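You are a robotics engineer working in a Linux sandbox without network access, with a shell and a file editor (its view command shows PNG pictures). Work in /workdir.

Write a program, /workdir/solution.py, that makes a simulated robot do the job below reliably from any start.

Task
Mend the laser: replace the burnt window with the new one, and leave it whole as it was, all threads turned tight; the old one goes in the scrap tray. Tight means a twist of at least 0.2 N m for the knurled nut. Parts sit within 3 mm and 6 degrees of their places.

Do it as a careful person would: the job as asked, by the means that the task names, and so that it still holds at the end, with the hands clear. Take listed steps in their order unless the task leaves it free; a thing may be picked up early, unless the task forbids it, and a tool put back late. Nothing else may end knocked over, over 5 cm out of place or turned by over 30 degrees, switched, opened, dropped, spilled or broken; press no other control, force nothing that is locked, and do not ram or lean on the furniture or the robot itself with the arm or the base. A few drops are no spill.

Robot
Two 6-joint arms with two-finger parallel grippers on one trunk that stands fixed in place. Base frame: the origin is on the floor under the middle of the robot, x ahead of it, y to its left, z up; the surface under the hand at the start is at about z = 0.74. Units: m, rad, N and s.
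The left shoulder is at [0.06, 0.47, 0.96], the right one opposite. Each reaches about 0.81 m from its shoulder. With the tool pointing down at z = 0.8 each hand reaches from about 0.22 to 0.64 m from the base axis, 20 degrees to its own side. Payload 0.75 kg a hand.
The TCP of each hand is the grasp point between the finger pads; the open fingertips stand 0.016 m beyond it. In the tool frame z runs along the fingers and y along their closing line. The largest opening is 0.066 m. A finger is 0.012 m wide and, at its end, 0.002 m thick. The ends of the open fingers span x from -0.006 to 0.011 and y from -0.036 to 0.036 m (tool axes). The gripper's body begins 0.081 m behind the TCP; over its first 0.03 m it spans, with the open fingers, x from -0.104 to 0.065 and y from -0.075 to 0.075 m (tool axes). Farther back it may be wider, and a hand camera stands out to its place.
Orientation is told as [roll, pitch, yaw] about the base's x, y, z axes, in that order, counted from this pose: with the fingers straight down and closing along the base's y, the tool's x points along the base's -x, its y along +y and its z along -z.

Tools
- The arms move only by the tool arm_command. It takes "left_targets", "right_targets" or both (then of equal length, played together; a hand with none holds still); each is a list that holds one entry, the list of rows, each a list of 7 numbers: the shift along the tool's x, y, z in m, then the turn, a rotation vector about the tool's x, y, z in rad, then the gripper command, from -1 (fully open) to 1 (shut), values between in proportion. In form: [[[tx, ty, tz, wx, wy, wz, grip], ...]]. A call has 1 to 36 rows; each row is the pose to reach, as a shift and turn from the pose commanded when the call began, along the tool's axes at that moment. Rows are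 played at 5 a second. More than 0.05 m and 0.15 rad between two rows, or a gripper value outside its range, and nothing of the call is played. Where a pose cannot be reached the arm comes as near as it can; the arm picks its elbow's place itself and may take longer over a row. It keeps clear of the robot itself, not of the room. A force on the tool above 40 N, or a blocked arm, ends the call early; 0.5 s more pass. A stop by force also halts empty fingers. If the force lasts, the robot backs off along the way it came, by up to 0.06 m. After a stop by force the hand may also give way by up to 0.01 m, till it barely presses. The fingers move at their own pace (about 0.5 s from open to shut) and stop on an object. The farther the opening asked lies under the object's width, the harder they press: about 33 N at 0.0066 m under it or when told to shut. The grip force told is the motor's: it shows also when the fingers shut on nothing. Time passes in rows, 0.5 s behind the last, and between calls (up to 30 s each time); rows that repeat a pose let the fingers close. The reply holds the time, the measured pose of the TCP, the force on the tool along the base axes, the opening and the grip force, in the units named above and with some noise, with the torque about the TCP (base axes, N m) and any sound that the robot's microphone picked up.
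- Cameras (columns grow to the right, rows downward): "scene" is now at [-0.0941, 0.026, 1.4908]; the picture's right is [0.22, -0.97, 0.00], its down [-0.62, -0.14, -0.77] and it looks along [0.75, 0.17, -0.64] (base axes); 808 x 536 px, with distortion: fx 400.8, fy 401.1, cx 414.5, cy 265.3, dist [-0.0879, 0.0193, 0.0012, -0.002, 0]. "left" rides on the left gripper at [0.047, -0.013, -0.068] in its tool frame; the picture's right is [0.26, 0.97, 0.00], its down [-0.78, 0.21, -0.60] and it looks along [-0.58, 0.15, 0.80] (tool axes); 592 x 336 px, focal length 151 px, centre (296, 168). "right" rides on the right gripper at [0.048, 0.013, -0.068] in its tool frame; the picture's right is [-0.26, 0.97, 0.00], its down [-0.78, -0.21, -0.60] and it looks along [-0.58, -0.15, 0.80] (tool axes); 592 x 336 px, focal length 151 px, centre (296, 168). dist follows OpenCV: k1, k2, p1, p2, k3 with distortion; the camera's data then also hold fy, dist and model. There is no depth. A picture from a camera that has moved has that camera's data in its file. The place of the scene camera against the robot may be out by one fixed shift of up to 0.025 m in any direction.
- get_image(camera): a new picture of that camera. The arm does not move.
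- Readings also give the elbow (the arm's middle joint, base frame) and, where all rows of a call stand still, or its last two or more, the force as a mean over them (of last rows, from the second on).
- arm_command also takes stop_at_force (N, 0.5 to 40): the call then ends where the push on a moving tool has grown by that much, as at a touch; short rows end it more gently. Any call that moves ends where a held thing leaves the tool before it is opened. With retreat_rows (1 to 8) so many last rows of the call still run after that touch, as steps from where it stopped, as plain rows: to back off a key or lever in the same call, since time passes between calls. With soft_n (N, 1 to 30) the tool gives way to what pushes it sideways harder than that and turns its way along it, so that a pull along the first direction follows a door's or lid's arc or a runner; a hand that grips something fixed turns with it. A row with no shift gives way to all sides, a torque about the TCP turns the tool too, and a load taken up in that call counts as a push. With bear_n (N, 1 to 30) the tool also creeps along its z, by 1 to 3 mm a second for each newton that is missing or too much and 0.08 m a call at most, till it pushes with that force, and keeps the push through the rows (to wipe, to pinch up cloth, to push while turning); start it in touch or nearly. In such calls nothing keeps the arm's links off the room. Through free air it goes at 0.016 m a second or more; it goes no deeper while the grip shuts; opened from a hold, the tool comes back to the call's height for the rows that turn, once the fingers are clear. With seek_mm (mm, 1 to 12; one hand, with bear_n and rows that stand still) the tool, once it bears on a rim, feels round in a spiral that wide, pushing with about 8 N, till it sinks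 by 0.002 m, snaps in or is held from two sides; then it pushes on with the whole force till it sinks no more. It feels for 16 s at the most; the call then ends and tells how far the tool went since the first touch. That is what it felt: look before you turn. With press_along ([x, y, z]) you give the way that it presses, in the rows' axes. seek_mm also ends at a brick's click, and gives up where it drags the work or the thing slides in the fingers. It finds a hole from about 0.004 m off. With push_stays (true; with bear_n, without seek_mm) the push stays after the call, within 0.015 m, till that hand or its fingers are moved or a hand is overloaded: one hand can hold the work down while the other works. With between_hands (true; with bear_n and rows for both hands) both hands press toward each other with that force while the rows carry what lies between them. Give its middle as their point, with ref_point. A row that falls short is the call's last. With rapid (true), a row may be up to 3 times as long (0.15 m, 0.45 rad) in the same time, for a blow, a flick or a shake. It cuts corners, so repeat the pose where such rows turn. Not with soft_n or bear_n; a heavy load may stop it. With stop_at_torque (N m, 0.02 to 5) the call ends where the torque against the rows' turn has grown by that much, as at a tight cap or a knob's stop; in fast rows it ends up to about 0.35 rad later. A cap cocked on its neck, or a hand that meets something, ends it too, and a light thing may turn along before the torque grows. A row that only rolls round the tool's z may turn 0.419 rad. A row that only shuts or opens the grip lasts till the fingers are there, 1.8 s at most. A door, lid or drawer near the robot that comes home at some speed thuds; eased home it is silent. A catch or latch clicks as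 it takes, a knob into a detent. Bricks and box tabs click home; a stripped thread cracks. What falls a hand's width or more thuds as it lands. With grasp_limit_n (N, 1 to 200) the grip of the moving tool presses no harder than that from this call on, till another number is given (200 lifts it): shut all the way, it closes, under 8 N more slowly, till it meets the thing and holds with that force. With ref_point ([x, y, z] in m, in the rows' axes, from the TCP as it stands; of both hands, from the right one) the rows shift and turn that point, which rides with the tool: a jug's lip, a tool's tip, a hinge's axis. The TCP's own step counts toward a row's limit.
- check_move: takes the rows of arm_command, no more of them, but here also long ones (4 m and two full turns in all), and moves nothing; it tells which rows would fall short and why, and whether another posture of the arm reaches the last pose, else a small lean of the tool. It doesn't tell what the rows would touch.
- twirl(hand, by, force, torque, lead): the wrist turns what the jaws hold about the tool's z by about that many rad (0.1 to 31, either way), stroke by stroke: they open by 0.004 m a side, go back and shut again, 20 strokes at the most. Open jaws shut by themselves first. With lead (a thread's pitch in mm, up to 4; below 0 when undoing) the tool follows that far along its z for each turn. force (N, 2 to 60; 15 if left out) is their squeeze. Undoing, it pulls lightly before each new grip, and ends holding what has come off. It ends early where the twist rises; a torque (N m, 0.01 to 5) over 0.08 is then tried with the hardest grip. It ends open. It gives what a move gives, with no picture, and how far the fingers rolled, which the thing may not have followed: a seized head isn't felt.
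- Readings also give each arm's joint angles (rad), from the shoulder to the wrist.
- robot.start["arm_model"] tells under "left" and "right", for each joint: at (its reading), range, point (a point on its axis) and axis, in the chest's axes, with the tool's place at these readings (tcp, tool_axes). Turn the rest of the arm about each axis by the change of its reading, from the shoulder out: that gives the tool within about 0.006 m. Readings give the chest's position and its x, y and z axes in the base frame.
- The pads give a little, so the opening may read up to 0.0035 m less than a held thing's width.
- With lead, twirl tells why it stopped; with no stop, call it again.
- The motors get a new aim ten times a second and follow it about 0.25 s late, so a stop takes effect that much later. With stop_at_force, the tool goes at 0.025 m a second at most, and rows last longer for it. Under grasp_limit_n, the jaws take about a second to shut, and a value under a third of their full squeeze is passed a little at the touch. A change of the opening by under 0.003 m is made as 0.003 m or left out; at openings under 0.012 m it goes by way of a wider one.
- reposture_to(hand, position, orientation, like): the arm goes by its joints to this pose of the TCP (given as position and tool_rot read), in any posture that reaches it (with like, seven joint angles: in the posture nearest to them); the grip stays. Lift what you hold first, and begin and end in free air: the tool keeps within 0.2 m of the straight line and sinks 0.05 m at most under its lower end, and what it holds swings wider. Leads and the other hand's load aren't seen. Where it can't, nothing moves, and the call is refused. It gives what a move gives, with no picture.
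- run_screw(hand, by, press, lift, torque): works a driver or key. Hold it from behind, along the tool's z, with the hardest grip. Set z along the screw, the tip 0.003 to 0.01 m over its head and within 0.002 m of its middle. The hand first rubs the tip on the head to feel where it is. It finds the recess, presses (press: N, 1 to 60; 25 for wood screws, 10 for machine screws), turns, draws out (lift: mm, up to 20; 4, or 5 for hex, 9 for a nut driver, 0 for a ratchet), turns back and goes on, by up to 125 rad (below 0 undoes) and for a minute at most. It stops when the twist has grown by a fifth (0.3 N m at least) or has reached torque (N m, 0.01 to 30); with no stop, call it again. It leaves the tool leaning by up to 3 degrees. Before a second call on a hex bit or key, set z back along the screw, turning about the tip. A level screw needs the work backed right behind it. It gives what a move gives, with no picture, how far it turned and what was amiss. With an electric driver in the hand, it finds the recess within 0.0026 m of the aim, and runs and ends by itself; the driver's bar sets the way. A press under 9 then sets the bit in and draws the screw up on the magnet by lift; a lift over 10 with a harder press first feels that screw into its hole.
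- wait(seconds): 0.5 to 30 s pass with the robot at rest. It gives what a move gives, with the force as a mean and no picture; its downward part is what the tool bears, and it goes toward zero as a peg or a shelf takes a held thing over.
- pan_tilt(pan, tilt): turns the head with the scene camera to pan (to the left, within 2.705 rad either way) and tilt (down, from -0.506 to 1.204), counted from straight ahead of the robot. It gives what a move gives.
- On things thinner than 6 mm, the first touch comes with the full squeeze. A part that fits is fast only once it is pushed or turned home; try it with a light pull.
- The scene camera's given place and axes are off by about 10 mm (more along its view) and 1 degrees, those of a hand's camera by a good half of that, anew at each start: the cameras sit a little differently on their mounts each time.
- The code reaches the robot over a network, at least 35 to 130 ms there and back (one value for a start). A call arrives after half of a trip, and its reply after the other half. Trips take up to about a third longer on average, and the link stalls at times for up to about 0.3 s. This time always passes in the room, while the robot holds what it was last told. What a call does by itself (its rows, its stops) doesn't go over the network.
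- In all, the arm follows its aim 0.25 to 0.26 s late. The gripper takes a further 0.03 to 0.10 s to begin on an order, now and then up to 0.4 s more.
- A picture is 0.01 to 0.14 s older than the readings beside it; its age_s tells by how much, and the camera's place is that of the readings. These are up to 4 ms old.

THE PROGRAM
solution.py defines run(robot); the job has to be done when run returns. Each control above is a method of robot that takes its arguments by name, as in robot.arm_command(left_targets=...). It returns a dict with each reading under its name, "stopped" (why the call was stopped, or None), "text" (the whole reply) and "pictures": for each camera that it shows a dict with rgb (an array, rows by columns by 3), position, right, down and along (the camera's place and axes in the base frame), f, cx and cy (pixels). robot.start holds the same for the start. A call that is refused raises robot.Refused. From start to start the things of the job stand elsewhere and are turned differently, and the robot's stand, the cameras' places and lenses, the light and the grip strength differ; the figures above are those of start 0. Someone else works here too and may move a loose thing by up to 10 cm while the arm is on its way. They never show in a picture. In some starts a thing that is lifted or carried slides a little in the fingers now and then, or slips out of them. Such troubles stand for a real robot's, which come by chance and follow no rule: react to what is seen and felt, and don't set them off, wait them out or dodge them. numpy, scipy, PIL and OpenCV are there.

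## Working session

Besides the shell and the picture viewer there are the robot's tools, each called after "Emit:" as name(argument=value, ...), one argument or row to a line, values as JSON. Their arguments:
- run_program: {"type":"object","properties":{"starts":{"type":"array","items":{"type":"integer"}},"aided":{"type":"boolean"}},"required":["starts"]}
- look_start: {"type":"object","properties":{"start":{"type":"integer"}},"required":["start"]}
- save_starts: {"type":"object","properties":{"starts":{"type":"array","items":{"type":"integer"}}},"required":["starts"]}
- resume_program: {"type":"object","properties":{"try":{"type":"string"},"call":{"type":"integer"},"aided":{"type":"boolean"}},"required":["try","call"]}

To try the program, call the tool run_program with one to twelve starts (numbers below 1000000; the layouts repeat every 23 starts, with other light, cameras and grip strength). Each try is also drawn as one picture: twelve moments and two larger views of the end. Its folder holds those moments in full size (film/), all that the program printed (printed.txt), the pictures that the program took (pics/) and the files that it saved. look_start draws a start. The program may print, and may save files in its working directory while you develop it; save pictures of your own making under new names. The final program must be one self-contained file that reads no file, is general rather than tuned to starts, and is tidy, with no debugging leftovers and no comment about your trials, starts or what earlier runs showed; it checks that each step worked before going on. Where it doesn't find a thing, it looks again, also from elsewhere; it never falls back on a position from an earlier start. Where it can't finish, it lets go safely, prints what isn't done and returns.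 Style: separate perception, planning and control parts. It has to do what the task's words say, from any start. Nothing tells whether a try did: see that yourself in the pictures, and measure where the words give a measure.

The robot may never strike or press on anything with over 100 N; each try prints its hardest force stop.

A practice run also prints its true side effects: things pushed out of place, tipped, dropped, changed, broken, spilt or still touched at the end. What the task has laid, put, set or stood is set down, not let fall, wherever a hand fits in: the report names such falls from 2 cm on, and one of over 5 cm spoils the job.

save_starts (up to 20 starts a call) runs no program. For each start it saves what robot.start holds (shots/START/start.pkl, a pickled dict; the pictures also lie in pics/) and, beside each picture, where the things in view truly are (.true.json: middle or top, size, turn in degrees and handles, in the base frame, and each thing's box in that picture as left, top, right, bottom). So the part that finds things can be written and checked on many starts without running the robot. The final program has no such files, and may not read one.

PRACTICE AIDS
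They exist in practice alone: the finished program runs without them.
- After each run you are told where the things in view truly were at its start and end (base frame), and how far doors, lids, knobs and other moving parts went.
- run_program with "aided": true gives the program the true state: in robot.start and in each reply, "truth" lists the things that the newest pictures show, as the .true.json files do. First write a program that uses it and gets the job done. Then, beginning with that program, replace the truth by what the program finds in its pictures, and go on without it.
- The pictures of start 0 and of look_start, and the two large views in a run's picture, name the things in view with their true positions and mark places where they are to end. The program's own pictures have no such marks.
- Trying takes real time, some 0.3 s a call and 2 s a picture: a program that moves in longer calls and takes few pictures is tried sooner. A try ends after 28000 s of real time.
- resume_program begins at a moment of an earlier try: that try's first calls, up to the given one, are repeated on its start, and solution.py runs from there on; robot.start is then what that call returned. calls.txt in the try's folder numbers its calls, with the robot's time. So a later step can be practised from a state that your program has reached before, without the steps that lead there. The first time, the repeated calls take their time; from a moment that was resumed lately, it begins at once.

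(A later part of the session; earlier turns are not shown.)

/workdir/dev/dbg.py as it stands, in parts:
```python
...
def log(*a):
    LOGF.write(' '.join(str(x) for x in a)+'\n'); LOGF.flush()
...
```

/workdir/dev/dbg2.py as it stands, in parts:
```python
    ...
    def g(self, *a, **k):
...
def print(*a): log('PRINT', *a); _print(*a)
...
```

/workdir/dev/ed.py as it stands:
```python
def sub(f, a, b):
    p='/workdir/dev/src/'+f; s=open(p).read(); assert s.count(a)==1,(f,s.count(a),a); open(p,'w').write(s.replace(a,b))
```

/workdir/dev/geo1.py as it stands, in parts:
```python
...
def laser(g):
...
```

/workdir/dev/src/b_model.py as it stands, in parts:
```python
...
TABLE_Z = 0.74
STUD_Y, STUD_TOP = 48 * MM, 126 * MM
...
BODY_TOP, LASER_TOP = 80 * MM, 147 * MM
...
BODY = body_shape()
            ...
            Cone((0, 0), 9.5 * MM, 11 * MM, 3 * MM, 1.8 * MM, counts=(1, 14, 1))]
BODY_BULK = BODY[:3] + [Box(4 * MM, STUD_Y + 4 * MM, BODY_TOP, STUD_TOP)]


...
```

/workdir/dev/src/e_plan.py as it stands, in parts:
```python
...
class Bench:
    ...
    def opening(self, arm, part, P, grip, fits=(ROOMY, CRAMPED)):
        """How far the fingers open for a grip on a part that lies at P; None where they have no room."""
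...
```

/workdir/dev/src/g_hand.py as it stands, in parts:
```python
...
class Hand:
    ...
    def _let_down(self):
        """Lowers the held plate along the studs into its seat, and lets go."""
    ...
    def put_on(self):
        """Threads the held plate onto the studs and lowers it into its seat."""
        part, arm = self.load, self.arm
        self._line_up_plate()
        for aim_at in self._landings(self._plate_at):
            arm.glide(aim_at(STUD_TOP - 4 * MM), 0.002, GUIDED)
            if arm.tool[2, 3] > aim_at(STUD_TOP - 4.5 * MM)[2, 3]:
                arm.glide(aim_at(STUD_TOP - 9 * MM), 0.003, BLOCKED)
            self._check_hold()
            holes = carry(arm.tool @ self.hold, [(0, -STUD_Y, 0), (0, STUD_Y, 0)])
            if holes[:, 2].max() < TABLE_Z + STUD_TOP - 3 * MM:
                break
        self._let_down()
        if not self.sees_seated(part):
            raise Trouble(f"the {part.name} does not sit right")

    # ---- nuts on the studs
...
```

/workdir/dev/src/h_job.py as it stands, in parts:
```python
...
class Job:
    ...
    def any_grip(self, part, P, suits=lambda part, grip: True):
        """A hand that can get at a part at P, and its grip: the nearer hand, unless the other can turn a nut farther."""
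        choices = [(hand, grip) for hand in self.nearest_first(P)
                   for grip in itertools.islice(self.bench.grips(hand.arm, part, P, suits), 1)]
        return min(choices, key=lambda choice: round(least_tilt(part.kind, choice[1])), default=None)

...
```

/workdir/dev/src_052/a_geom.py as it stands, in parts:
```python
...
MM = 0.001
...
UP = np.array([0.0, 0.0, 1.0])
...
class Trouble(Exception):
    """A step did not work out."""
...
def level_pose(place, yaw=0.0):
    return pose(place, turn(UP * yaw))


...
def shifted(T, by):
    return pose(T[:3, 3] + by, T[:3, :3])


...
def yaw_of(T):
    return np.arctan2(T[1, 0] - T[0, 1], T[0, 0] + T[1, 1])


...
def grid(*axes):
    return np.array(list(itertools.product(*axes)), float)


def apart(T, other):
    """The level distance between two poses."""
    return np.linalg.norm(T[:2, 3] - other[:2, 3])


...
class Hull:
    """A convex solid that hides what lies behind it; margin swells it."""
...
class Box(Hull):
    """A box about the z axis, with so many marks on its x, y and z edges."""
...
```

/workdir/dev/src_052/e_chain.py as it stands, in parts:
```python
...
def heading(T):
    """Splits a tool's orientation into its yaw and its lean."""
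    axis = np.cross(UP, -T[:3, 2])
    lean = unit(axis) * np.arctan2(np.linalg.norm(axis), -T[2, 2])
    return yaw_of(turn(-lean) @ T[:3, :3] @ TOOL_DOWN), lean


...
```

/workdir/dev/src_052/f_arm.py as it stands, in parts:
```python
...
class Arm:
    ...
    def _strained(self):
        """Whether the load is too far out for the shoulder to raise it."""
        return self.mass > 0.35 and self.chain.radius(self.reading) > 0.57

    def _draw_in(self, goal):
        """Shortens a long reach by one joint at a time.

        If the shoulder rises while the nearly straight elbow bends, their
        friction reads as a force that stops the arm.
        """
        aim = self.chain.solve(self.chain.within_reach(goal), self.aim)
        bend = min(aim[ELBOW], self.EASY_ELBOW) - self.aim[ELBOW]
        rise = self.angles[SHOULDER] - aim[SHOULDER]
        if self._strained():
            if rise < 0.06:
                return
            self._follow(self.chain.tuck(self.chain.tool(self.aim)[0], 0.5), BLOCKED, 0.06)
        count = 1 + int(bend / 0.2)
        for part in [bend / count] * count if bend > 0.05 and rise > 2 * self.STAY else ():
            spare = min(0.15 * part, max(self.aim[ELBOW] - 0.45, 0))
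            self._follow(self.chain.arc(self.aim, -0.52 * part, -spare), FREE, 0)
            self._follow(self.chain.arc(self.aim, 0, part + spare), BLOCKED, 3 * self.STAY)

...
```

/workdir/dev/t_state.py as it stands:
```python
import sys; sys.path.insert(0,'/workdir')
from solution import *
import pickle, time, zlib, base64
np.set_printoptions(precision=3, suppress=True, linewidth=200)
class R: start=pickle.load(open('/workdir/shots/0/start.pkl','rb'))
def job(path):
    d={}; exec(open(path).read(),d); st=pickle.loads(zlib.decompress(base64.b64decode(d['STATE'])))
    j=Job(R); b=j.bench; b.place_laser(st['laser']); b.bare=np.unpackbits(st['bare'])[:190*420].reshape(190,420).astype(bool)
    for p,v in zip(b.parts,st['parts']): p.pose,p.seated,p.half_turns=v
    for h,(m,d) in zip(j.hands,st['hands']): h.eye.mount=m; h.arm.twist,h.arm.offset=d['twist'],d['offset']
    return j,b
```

```bash
cd /workdir; cat > /tmp/s.py <<'E'
import re,glob,numpy as np
def vec(s): return np.array([float(v) for v in s.split()])
from collections import Counter
C=Counter()
for f in sorted(glob.glob('/workdir/runs/04[2-8]*/log.txt')+glob.glob('/workdir/runs/05*/log.txt')):
    L=open(f).read().split('\n')
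    for i,l in enumerate(L):
        if l.startswith('== STEP put on the'):
            j=next((k for k in range(i+1,len(L)) if L[k].startswith('== STEP')),len(L))
            seg=L[i:j]; name=l.split()[5] if 'nozzle' in l else l.split()[6]
            H=[(vec(m[1]),vec(m[2]),vec(m[3])) for s in seg for m in [re.match(r'  held \[(.*?)\] \[(.*?)\] in \[(.*?)\]',s)] if m]
            k=next((k for k in range(2,len(H)) if 845<H[k][0][2]<869 and H[k-1][0][2]>869),None)
            if k is None: continue
            out=[]; 
            for a,b in zip(H[k-1:],H[k:]):
                tilt=abs(b[1][0]) if abs(b[1][2])<90 else abs(b[1][1])
                ok=b[0][2]+48*np.sin(np.radians(tilt))<863
                out.append(f'{b[0][2]-740:.0f}/{tilt:.1f}')
                if ok: break
            C[name,len(out)]+=1
            if len(out)>1 or tilt>2.5: print(f.split('/')[-2],name,out,[s[:60] for s in seg if 'TROUBLE' in s][:1])
print(sorted(C.items()))
E
python /tmp/s.py
```

```text
042_start232 nozzle ['127/0.7', '117/0.0'] []
042_start243 jet ['126/0.8', '122/0.1'] []
042_start252 window ['124/0.6', '126/0.3', '126/0.2', '127/0.3', '127/0.3', '127/0.3', '127/0.3', '127/0.2', '126/0.2', '136/0.6', '154/0.0', '136/0.8', '132/0.1', '126/0.3', '126/0.4', '127/0.8', '126/0.2', '126/0.2', '126/0.3', '126/0.4', '126/0.5', '126/0.2'] ['!! TROUBLE in put_on: the new window does not go onto the st']
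045_start123 jet ['126/0.5', '126/0.7', '113/1.1'] []
045_start234 jet ['127/0.1', '116/0.2'] []
045_start243 jet ['126/0.2', '122/0.1'] []
045_start243 nozzle ['117/6.2'] ['!! TROUBLE in put_on: the left arm did not get through']
045_start249 jet ['126/0.4', '122/0.0'] []
045_start255 nozzle ['127/0.3', '120/0.3'] []
045_start274 jet ['127/0.6', '118/0.1'] []
045_start274 nozzle ['127/0.6', '121/0.5'] []
046_start299 window ['127/0.0', '117/0.4'] []
046_start299 jet ['128/0.5', '127/0.5', '118/0.1'] []
046_start302 jet ['124/1.0', '120/0.2'] ['!! TROUBLE in put_on: dropped for practice']
046_start305 window ['126/0.3', '118/0.0'] []
046_start305 jet ['125/0.2', '125/0.3', '119/0.0'] []
046_start305 nozzle ['127/0.5', '119/0.3'] []
046_start306 window ['127/0.5', '121/0.0'] []
046_start306 jet ['125/0.2', '125/0.2', '125/0.0', '125/0.2', '119/0.4'] ['!! TROUBLE in _find: the air jet block is not where it was']
046_start306 nozzle ['127/0.3', '127/0.3', '120/0.1'] []
046_start307 jet ['126/0.2', '125/0.1', '119/0.3'] []
046_start308 nozzle ['119/10.1', '117/0.2'] []
046_start309 jet ['127/0.3', '121/0.1'] []
046_start309 nozzle ['127/1.3', '121/0.6'] []
047_start311 jet ['126/0.5', '126/0.1', '116/0.2'] []
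047_start312 nozzle ['128/0.4', '116/0.1'] []
047_start313 jet ['124/0.1', '124/0.0', '121/0.1'] []
047_start313 nozzle ['128/0.2', '115/1.0'] []
047_start317 jet ['128/0.3', '119/0.2'] ['!! TROUBLE in _find: the air jet block is not where it was']
047_start318 nozzle ['127/0.9', '120/0.7'] []
047_start319 window ['127/0.0', '118/0.8'] []
048_start324 jet ['127/0.3', '122/0.0'] []
048_start324 nozzle ['127/0.5', '116/0.1'] []
048_start325 jet ['127/0.4', '119/0.6'] []
048_start327 nozzle ['127/0.6', '120/0.2'] []
048_start328 window ['124/0.4', '120/3.3'] ['!! TROUBLE in _find: the new window is not where it was']
048_start328 jet ['125/0.5', '125/0.6', '120/0.0'] []
048_start333 jet ['127/0.1', '118/0.0'] ['!! TROUBLE in _find: the air jet block is not where it was']
048_start333 nozzle ['127/0.6', '120/0.4'] []
051_start123 nozzle ['126/0.7', '118/6.0'] []
052_start336 nozzle ['128/0.1', '117/0.9'] []
052_start339 nozzle ['126/0.4', '120/0.0'] []
052_start340 window ['126/0.2', '117/0.4'] []
052_start341 jet ['127/0.4', '126/0.1', '122/0.1'] []
052_start345 jet ['128/0.5', '128/0.5', '118/6.8'] ['!! TROUBLE in _find: the air jet block is not where it was']
052_start345 nozzle ['126/0.2', '119/0.0'] []
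052_start346 jet ['127/0.4', '121/0.2'] []
053_start348 jet ['126/0.2', '126/0.0', '126/0.2', '118/0.7'] []
053_start348 nozzle ['122/6.5', '120/4.9'] ['!! TROUBLE in settle: it slipped out of the fingers']
053_start349 window ['126/0.2', '121/0.0'] []
053_start349 jet ['126/0.2', '114/0.1'] []
053_start352 window ['127/0.3', '116/0.1'] []
[(('jet', 1), 32), (('jet', 2), 13), (('jet', 3), 9), (('jet', 4), 1), (('jet', 5), 1), (('nozzle', 1), 36), (('nozzle', 2), 17), (('nozzle', 3), 1), (('window', 1), 48), (('window', 2), 8), (('window', 22), 1)]
```

```bash
cd /workdir; cat > /tmp/e.py <<'E'
exec(open('/workdir/dev/ed.py').read())
sub('b_model.py','''BODY_BULK = BODY[:3] + [Box(4 * MM, STUD_Y + 4 * MM, BODY_TOP, STUD_TOP)]
''','''BODY_BULK = BODY[:3] + [Hull(grid((0, 0.001 * MM), (y, y + 0.001 * MM), (BODY_TOP, STUD_TOP - 4 * MM)), 4 * MM) for y in (-STUD_Y, STUD_Y)]
''')
sub('b_model.py','''[Hull(grid((0, 0.001 * MM), (y, y + 0.001 * MM), (BODY_TOP, STUD_TOP - 4 * MM)), 4 * MM) for y in (-STUD_Y, STUD_Y)]''',
'''[Hull(grid((-4 * MM, 4 * MM), (y - 4 * MM, y + 4 * MM), (BODY_TOP, STUD_TOP)), 0)
                        for y in (-STUD_Y, STUD_Y)]''')
sub('f_arm.py','''        if self._strained():
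            if rise < 0.06:
                return
''','''        if self._strained():
            if rise < 0.06 or apart(self.reading, goal) < 0.025:
                return
''')
sub('f_arm.py','''        friction reads as a force that stops the arm.
''','''        friction reads as a force that stops the arm. A heavy load is first swung
        inward by the wrist, unless it is only to go a short way.
''')
sub('g_hand.py','''TABLE_Z + STUD_TOP - 3 * MM:
                break
        self._let_down()
''','''TABLE_Z + STUD_TOP - 3 * MM:
                break
            if np.ptp(holes[:, 2]) > 5 * MM:
                raise Trouble("only one of its holes takes a stud")
        self._let_down()
''')
E
python /tmp/e.py; dev/mk.sh; cat > /tmp/t.py <<'E'
exec(open('/workdir/dev/t_state.py').read())
j,b=job('/workdir/runs/053_start348/state04_584.py')
P=b.nozzle.pose; print(P[:3,3], b.laser[:3,3])
for dz in (0,1,2,3,4):
    Q=shifted(P,UP*dz*MM); g=j.any_grip(b.nozzle,Q)
    print(dz, g and (g[0].arm.side, g[1][:3,3]*1000, heading(g[1]), b.opening(g[0].arm,b.nozzle,Q,g[1])))
Q=level_pose((*P[:2,3],TABLE_Z+b.stack),yaw_of(P)); g=j.any_grip(b.nozzle,Q);print(g and (g[0].arm.side, g[1][:3,3]*1000, heading(g[1]), b.opening(g[0].arm,b.nozzle,Q,g[1])))
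E
python /tmp/t.py
```

```text
[0.43  0.017 0.845] [0.447 0.018 0.74 ]
0 None
1 None
2 ('left', array([ 0.   , -7.35 , 17.137]), (np.float64(-1.5707963267948963), array([ 0.25, -0.  ,  0.  ])), 0.052500000000000005)
3 ('left', array([ 0.   , -7.35 , 17.137]), (np.float64(-1.5707963267948963), array([ 0.25, -0.  ,  0.  ])), 0.052500000000000005)
4 ('left', array([ 0.   , -7.35 , 17.137]), (np.float64(-1.5707963267948963), array([ 0.25, -0.  ,  0.  ])), 0.052500000000000005)
('left', array([ 0.   , -7.35 , 17.137]), (np.float64(-1.5707963267948963), array([ 0.25, -0.  ,  0.  ])), 0.052500000000000005)
```

```bash
cd /workdir; ls dev dev/src; wc -l dev/src/*; cat dev/mk.sh
```

```text
dev:
Ts.pkl
cams6.pkl
dbg.py
dbg2.py
dbg3.py
dbg4.py
dbg5.py
dbg6.py
dbg7.py
ed.py
ev.sh
exp1.py
exp2.py
exp3.py
fing.pkl
fing.py
fing2.py
fr.py
fr2.py
fr3.py
g.pkl
geo1.py
geo2.py
geo3.py
he.py
kin.py
lib0.py
mk.sh
mont.py
mount.pkl
pnp0.py
rl.py
src
src_042
src_045
src_047
src_048
src_052
src_old
st.py
st2.py
t1.py
t_fall.py
t_new.py
t_nut.py
t_plan.py
t_sight.py
t_state.py
tr.sh
trk.py
x0.py
x1.py
x2.py
x3.py
zoom.py

dev/src:
a_geom.py
b_model.py
c_view.py
d_survey.py
e_chain.py
e_plan.py
f_arm.py
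g_hand.py
h_job.py
   243 dev/src/a_geom.py
   165 dev/src/b_model.py
   210 dev/src/c_view.py
   281 dev/src/d_survey.py
   133 dev/src/e_chain.py
   324 dev/src/e_plan.py
   201 dev/src/f_arm.py
   522 dev/src/g_hand.py
   298 dev/src/h_job.py
  2377 total
#!/bin/bash
# usage: mk.sh [extra files...]  -> solution.py
cd /workdir; cat dev/src/*.py "$@" > solution.py; python3 -m py_compile solution.py
```

```bash
cd /workdir; cat dev/src/a_geom.py dev/src/b_model.py
```

```text
"""Replaces the burnt window of the laser.

The nuts, the nozzle and the air jet block come off and are parked on the
table, the burnt window goes into the scrap tray, and the laser is put together
again on the new window. The file holds, in this order: geometry, the shapes of
the things, perception, planning, control and the job itself.
"""

import itertools
from collections import namedtuple
from contextlib import suppress
from functools import lru_cache

import cv2
import numpy as np
from scipy.spatial import ConvexHull
from scipy.spatial.transform import Rotation

MM = 0.001
DEG = np.pi / 180
UP = np.array([0.0, 0.0, 1.0])
TOOL_DOWN = np.diag([-1.0, 1.0, -1.0])
HALF_TURN = np.diag([-1.0, -1.0, 1.0, 1.0])


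class Trouble(Exception):
    """A step did not work out."""


class Blocked(Trouble):
    """An arm was stopped on its way."""


class Slipped(Trouble):
    """The held thing has left the fingers."""


# ======================================================================
# Geometry
# ======================================================================

def turn(vector):
    return Rotation.from_rotvec(vector).as_matrix()


def turn_of(matrix):
    return Rotation.from_matrix(matrix).as_rotvec()


def pose(place=(0, 0, 0), axes=np.eye(3)):
    out = np.eye(4)
    out[:3, :3], out[:3, 3] = axes, place
    return out


def level_pose(place, yaw=0.0):
    return pose(place, turn(UP * yaw))


def inverse(T):
    return pose(-T[:3, :3].T @ T[:3, 3], T[:3, :3].T)


def carry(T, points):
    return np.asarray(points, float) @ T[:3, :3].T + T[:3, 3]


def shifted(T, by):
    return pose(T[:3, 3] + by, T[:3, :3])


def backed(T, by):
    """A tool's pose drawn back along its own axis."""
    return shifted(T, -by * T[:3, 2])


def gap(T, goal):
    """The shift and the turn that lead from one pose to another."""
    return goal[:3, 3] - T[:3, 3], turn_of(goal[:3, :3] @ T[:3, :3].T)


def nearest_turn(matrix):
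    u, _, v = np.linalg.svd(matrix)
    return u @ v


def yaw_of(T):
    return np.arctan2(T[1, 0] - T[0, 1], T[0, 0] + T[1, 1])


def tilt_of(T):
    return np.arccos(np.clip(T[2, 2], -1, 1))


def unit(vector):
    return np.asarray(vector, float) / max(np.linalg.norm(vector), 1e-12)


def wrap(angle, period=2 * np.pi):
    return (angle + period / 2) % period - period / 2


def ramp(value, start, end):
    return np.clip((value - start) / (end - start), 0, 1)


def grid(*axes):
    return np.array(list(itertools.product(*axes)), float)


def apart(T, other):
    """The level distance between two poses."""
    return np.linalg.norm(T[:2, 3] - other[:2, 3])


def line_marks(start, end, count):
    """Points along a straight edge, with their tangents."""
    start, end = np.array(start, float), np.array(end, float)
    share = (np.arange(count) + 0.5) / count
    return start + share[:, None] * (end - start), np.tile(unit(end - start), (count, 1))


def ring_marks(centre, radius, count):
    """Points around a level circle, with their tangents."""
    angle = (np.arange(count) + 0.5) * 2 * np.pi / count
    cos, sin = np.cos(angle), np.sin(angle)
    return np.array(centre) + radius * np.c_[cos, sin, 0 * cos], np.c_[-sin, cos, 0 * cos]


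class Hull:
    """A convex solid that hides what lies behind it; margin swells it."""

    def __init__(self, corners, margin):
        self.corners = corners
        self.planes = np.unique(ConvexHull(corners).equations.round(7), axis=0)
        self.planes[:, 3] -= margin

    def marks(self, eye):
        return []

    def swollen(self, margin):
        return Hull(self.corners, margin)

    def clearance(self, points):
        return (points @ self.planes[:, :3].T + self.planes[:, 3]).max(axis=1).min()

    def hides(self, eye, points):
        rate = (points - eye) @ self.planes[:, :3].T
        rate = np.where(abs(rate) < 1e-12, 1e-12, rate)
        cut = -(self.planes[:, :3] @ eye + self.planes[:, 3]) / rate
        enter = np.where(rate < 0, cut, 0).max(axis=1)
        leave = np.where(rate > 0, cut, 1).min(axis=1)
        return np.maximum(enter, 0) < np.minimum(leave, 1)


class Box(Hull):
    """A box about the z axis, with so many marks on its x, y and z edges."""

    def __init__(self, half_x, half_y, low, high, counts=(12, 26, 3)):
        corners = grid((-half_x, half_x), (-half_y, half_y), (low, high))
        super().__init__(corners, -0.3 * MM)
        self.edges = [line_marks(corners[i], corners[i + bit], count)
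                      for bit, count in zip((4, 2, 1), counts) for i in range(8)
                      if count and not i & bit]

    def marks(self, eye):
        return self.edges


class Cone:
    """An upright cylinder or cut cone, with so many marks on its lower rim, upper rim and flanks."""

    def __init__(self, centre, low, high, radius, top_radius=None, counts=(28, 28, 6)):
        self.centre, self.low, self.high = np.array(centre, float), low, high
        self.radius, self.top_radius = radius, top_radius or radius
        self.slope = (self.top_radius - radius) / (high - low)
        self.counts = counts

    def swollen(self, margin):
        return Cone(self.centre, self.low - margin, self.high + margin, self.radius + margin, self.top_radius + margin)

    def marks(self, eye):
        out = [ring_marks((*self.centre, self.low), self.radius, self.counts[0]),
               ring_marks((*self.centre, self.high), self.top_radius, self.counts[1])]
        away = eye[:2] - self.centre
        cos = (self.radius + self.slope * (eye[2] - self.low)) / max(np.linalg.norm(away), 1e-6)
        if abs(cos) < 1:
            for angle in np.arctan2(away[1], away[0]) + np.arccos(cos) * np.array([-1, 1]):
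                way = np.array([np.cos(angle), np.sin(angle)])
                out.append(line_marks((*self.centre + self.radius * way, self.low),
                                      (*self.centre + self.top_radius * way, self.high),
                                      self.counts[2]))
        return out

    def hides(self, eye, points):
        skin = 0.3 * MM
        ray = points - eye
        rise = np.where(abs(ray[:, 2]) < 1e-9, 1e-9, ray[:, 2])
        ends = np.sort(np.clip((np.array([[self.low + skin], [self.high - skin]]) - eye[2]) / rise, 0, 1), 0)
        radius = self.radius - skin + self.slope * (eye[2] - self.low)
        away = eye[:2] - self.centre
        a = (ray[:, :2] ** 2).sum(axis=1) - (self.slope * rise) ** 2
        b = ray[:, :2] @ away - radius * self.slope * rise
        at = np.vstack([ends, np.clip(-b / np.maximum(a, 1e-12), *ends)])
        inside = (a * at ** 2 + 2 * b * at + away @ away - radius ** 2).min(axis=0) < 0
        return inside & (ends[1] > ends[0])


class Drawing:
    """Edges on a surface: holes, labels."""

    def __init__(self, *edges):
        self.edges = list(edges)

    def marks(self, eye):
        return self.edges

    def swollen(self, margin):
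        return self

    def hides(self, eye, points):
        return np.zeros(len(points), bool)


def swollen(things, margin):
    return [([solid.swollen(margin) for solid in shape], T) for shape, T in things]


def hidden(things, eye, points):
    """Which points lie behind one of the (shape, pose) pairs."""
    clear = np.ones(len(points), bool)
    for shape, T in things:
        back = inverse(T)
        for solid in shape:
            clear[clear] = ~solid.hides(carry(back, eye), carry(back, points[clear]))
    return ~clear


def clearance(things, points):
    """About how far the points keep from the hulls of (shape, pose) pairs."""
    return min(solid.clearance(carry(inverse(T), points)) for shape, T in things for solid in shape)


# ======================================================================
# What the things look like. Each has its origin in the middle of its
# underside, z up and y along its length.
# ======================================================================

TABLE_Z = 0.74
STUD_Y, STUD_TOP = 48 * MM, 126 * MM
THREAD_START = 121 * MM
BODY_TOP, LASER_TOP = 80 * MM, 147 * MM
PLATE_X, PLATE_Y = 22 * MM, 60 * MM
NUT_NECK, NUT_HEIGHT, NUT_RADIUS = 13 * MM, 25.6 * MM, 12.7 * MM
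BASE_HALF, BASE_TOP = (49.2 * MM, 84.2 * MM), 9.6 * MM
TRAY_FLOOR = 4 * MM
FITTING_Y, FITTING_Z = 68.5 * MM, -7.4 * MM


def plate_shape(thickness, *extras):
    holes = [ring_marks((0, y, thickness), 4 * MM, 10) for y in (-STUD_Y, STUD_Y)]
    return [Box(PLATE_X, PLATE_Y, 0, thickness), Drawing(*holes), *extras]


def body_shape():
    label = np.array([(-25.5, -43.4, 43.4), (-25.5, 43.4, 43.4), (-25.5, 43.4, 69.8), (-25.5, -43.4, 69.8)]) * MM
    shape = [Box(*BASE_HALF, 0, BASE_TOP, (24, 36, 0)),
             Box(25.4 * MM, 60.3 * MM, BASE_TOP, BODY_TOP, (12, 26, 12)),
             Box(35.3 * MM, 44.4 * MM, BASE_TOP, 35.6 * MM, (14, 14, 3)),
             Drawing(*[line_marks(label[i - 1], label[i], (5, 20)[i % 2]) for i in range(4)])]
    shape += [Cone((x * 38.2 * MM, y * 75 * MM), BASE_TOP, 14.8 * MM, 4.2 * MM, counts=(8, 8, 1))
              for x in (-1, 1) for y in (-1, 1)]
    for y in (-STUD_Y, STUD_Y):
        shape += [Cone((0, y), BODY_TOP, STUD_TOP - 1.5 * MM, 3 * MM, counts=(6, 6, 10)),
                  Cone((0, y), STUD_TOP - 1.5 * MM, STUD_TOP, 3 * MM, 1.8 * MM, counts=(6, 6, 1))]
    return shape


PLATFORM = ([Hull(grid((-0.3, 0.168), (-0.6, 0.6), (0.5, 0.86)), 0)], np.eye(4))
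BODY = body_shape()
STUD_END = [Cone((0, 0), 0, 9.5 * MM, 3 * MM, counts=(10, 10, 8)),
            Cone((0, 0), 9.5 * MM, 11 * MM, 3 * MM, 1.8 * MM, counts=(1, 14, 1))]
BODY_BULK = BODY[:3] + [Hull(grid((-4 * MM, 4 * MM), (y - 4 * MM, y + 4 * MM), (BODY_TOP, STUD_TOP)), 0)
                        for y in (-STUD_Y, STUD_Y)]


# How well colours match; they come as redness, blueness and brightness against the table.
def red(colours):
    return ramp(colours[..., 0] + colours[..., 1], 0.4, 0.7) * ramp(colours[..., 0], 0.3, 0.5)


def copper(colours):
    return ramp(colours[..., 0], 0.1, 0.25) * ramp(colours[..., 1], -0.03, -0.15)


def brass(colours):
    return ramp(colours[..., 0], 0.38, 0.28) * ramp(colours[..., 1], -0.35, -0.55)


def blue(colours):
    return ramp(colours[..., 1] - colours[..., 0], 0.45, 0.8)


def glassy(colours):
    return ramp(colours[..., 0], -0.15, -0.22)


def grey(colours):
    steel = ramp(colours[..., 1] - colours[..., 0], 0.08, 0.17) * ramp(colours[..., 2], -1.4, -0.9)
    return steel * (1 - blue(colours)) * (1 - glassy(colours))


def bare(colours):
    return (abs(colours[..., 0]) < 0.09) & (abs(colours[..., 1]) < 0.09)


# bulk: hulls that enclose it; half: half the outline; level: the height at which its colour is looked
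# for; width: what the fingers read on it; tips: how far over its underside the fingertips hold it.
Kind = namedtuple("Kind", "shape bulk colour half height level mass width tips")
NUT = Kind([Cone((0, 0), 0, NUT_NECK, 6.7 * MM, counts=(20, 1, 4)),
            Cone((0, 0), NUT_NECK, 24.9 * MM, NUT_RADIUS, counts=(24, 40, 4)),
            Cone((0, 0), 24.9 * MM, NUT_HEIGHT, NUT_RADIUS, 12 * MM, counts=(1, 40, 1))],
           [Box(NUT_RADIUS, NUT_RADIUS, 0, NUT_HEIGHT)],
           grey, (NUT_RADIUS, NUT_RADIUS), NUT_HEIGHT, 19 * MM, 0.05, 24.3 * MM, 12 * MM)
# The marks of a nut spread evenly, and its bore, to tell which way up it lies.
FALLEN_NUT = [Cone((0, 0), 0, NUT_NECK, 6.7 * MM, counts=(16, 10, 6)), Cone((0, 0), NUT_NECK, 25.3 * MM, NUT_RADIUS),
              Drawing(ring_marks((0, 0, 0), 2.8 * MM, 10))]
NOZZLE = Kind(plate_shape(7.2 * MM, Cone((0, 0), 7.2 * MM, 35.2 * MM, 16 * MM, 6.7 * MM)),
              [Box(PLATE_X, PLATE_Y, 0, 7.2 * MM), Box(16 * MM, 16 * MM, 0, 35.2 * MM)],
              copper, (PLATE_X, PLATE_Y), 35.2 * MM, 5 * MM, 0.5, 43.5 * MM, 2.5 * MM)
BLOCK = Kind(plate_shape(14.8 * MM, Drawing(ring_marks((0, 0, 14.8 * MM), 13 * MM, 16))),
             [Box(PLATE_X, PLATE_Y + 11 * MM, 0, 14.8 * MM)],
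             grey, (PLATE_X, PLATE_Y), 14.8 * MM, 8 * MM, 0.25, 43.5 * MM, 4.5 * MM)
WINDOW = Kind(plate_shape(13 * MM, Drawing(ring_marks((0, 0, 13 * MM), 14.5 * MM, 16))),
              [Box(PLATE_X, PLATE_Y, 0, 13 * MM)],
              blue, (PLATE_X, PLATE_Y), 13 * MM, 7 * MM, 0.2, 43.5 * MM, 5 * MM)
TRAY = Kind([Box(57 * MM, 87 * MM, 0, 30 * MM, (20, 30, 0))],
            [Hull(grid(xs, ys, (0, 30)) * MM, 0) for side in (-1, 1)
             for xs, ys in (((50 * side, 57 * side), (-87, 87)), ((-57, 57), (80 * side, 87 * side)))],
            red, (57 * MM, 87 * MM), 30 * MM, 15 * MM, 0, 0, 0)
# The tilt at which a nut rests on the rims of its neck and its head.
PROPPED = 1.13
NUT_CORNERS = np.vstack([ring_marks((0, 0, z), radius, 24)[0] for z, radius in
                         ((0, 6.7 * MM), (NUT_NECK, NUT_RADIUS), (NUT_HEIGHT, NUT_RADIUS))])


def thickness(kind):
    return kind.shape[0].corners[:, 2].max()


def lowest(kind, T):
    """The height of the lowest point of a part."""
    return carry(T, kind.shape[0].corners if kind is not NUT else NUT_CORNERS)[:, 2].min()


def upright(T):
    return T[2, 2] > 0.9


def on_edge(T):
    return abs(T[2, 0]) > 0.8


def resting(kind, spin):
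    """The pose of a part that is turned by spin and rests on z = 0, its middle over the origin."""
    T = pose(axes=turn(spin))
    return shifted(T, (*-kind.level * T[:2, 2], -lowest(kind, T)))


# A finger in the tool frame, y counted outward from its pad: the two corners
# of its end, then points on its far edge and on its back.
FINGER = np.array([(8.3, 0.5, 16.5), (-1.3, 0.1, 15.3), (-25.6, 6.7, -51.8), (18.7, 25.8, -37.9)]) * MM
FINGER_BLADE = np.vstack([FINGER, np.array([(18.7, 2, -37.9), (-25.6, 30, -51.8)]) * MM])
FINGER_ROOT = np.array([(x, y, z) for y in (3, 31) for x, z in
                        ((16, -30), (25, -36), (25, -50), (5, -85), (-30, -85), (-27, -52))]) * MM
FINGERTIP = np.array([3.5, 0, 16]) * MM
# The near face of the gripper's body: its rail, the bracket that crosses it, and the camera.
LENS = np.array([47, 0, -68]) * MM
PALM = np.vstack([grid(np.linspace(-28, 28, 7), np.linspace(-75, 75, 19), [-81]) * MM,
                  grid(np.linspace(-104, 65, 22), np.linspace(-28, 28, 7), [-81]) * MM,
                  grid((-10, 10), (-25, 0, 25), [0]) * MM + LENS])


def finger_shape(opening):
    return [Hull((part + (0, opening / 2, 0)) * (1, side, 1), 1.2 * MM)
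            for part in (FINGER_BLADE, FINGER_ROOT) for side in (-1, 1)]


@lru_cache(maxsize=None)
def finger_points(opening):
    """Points spread over both fingers."""
    pairs = np.array([pair for part in (FINGER_BLADE, FINGER_ROOT) for pair in itertools.combinations(part, 2)])
    points = np.vstack([pairs[:, 0] + share * (pairs[:, 1] - pairs[:, 0]) for share in np.linspace(0, 1, 6)])
    return np.vstack([(points + (0, opening / 2, 0)) * (1, side, 1) for side in (-1, 1)])


def finger_marks(opening):
    """Marks on the fingers' outline; the tangents run with the dark side on one hand."""
    edges = []
    for side in (-1, 1):
        corner = (FINGER + (0, opening / 2, 0)) * (1, side, 1)
        for i, j, count, begin, end in ((0, 1, 5, 0.2, 0.8), (1, 2, 24, 0.04, 0.9), (3, 0, 16, 0.3, 0.95)):
            run = corner[j] - corner[i]
            points, tangents = line_marks(corner[i] + begin * run, corner[i] + end * run, count)
            edges.append((points, tangents * side))
    return [np.vstack(part) for part in zip(*edges)]
```

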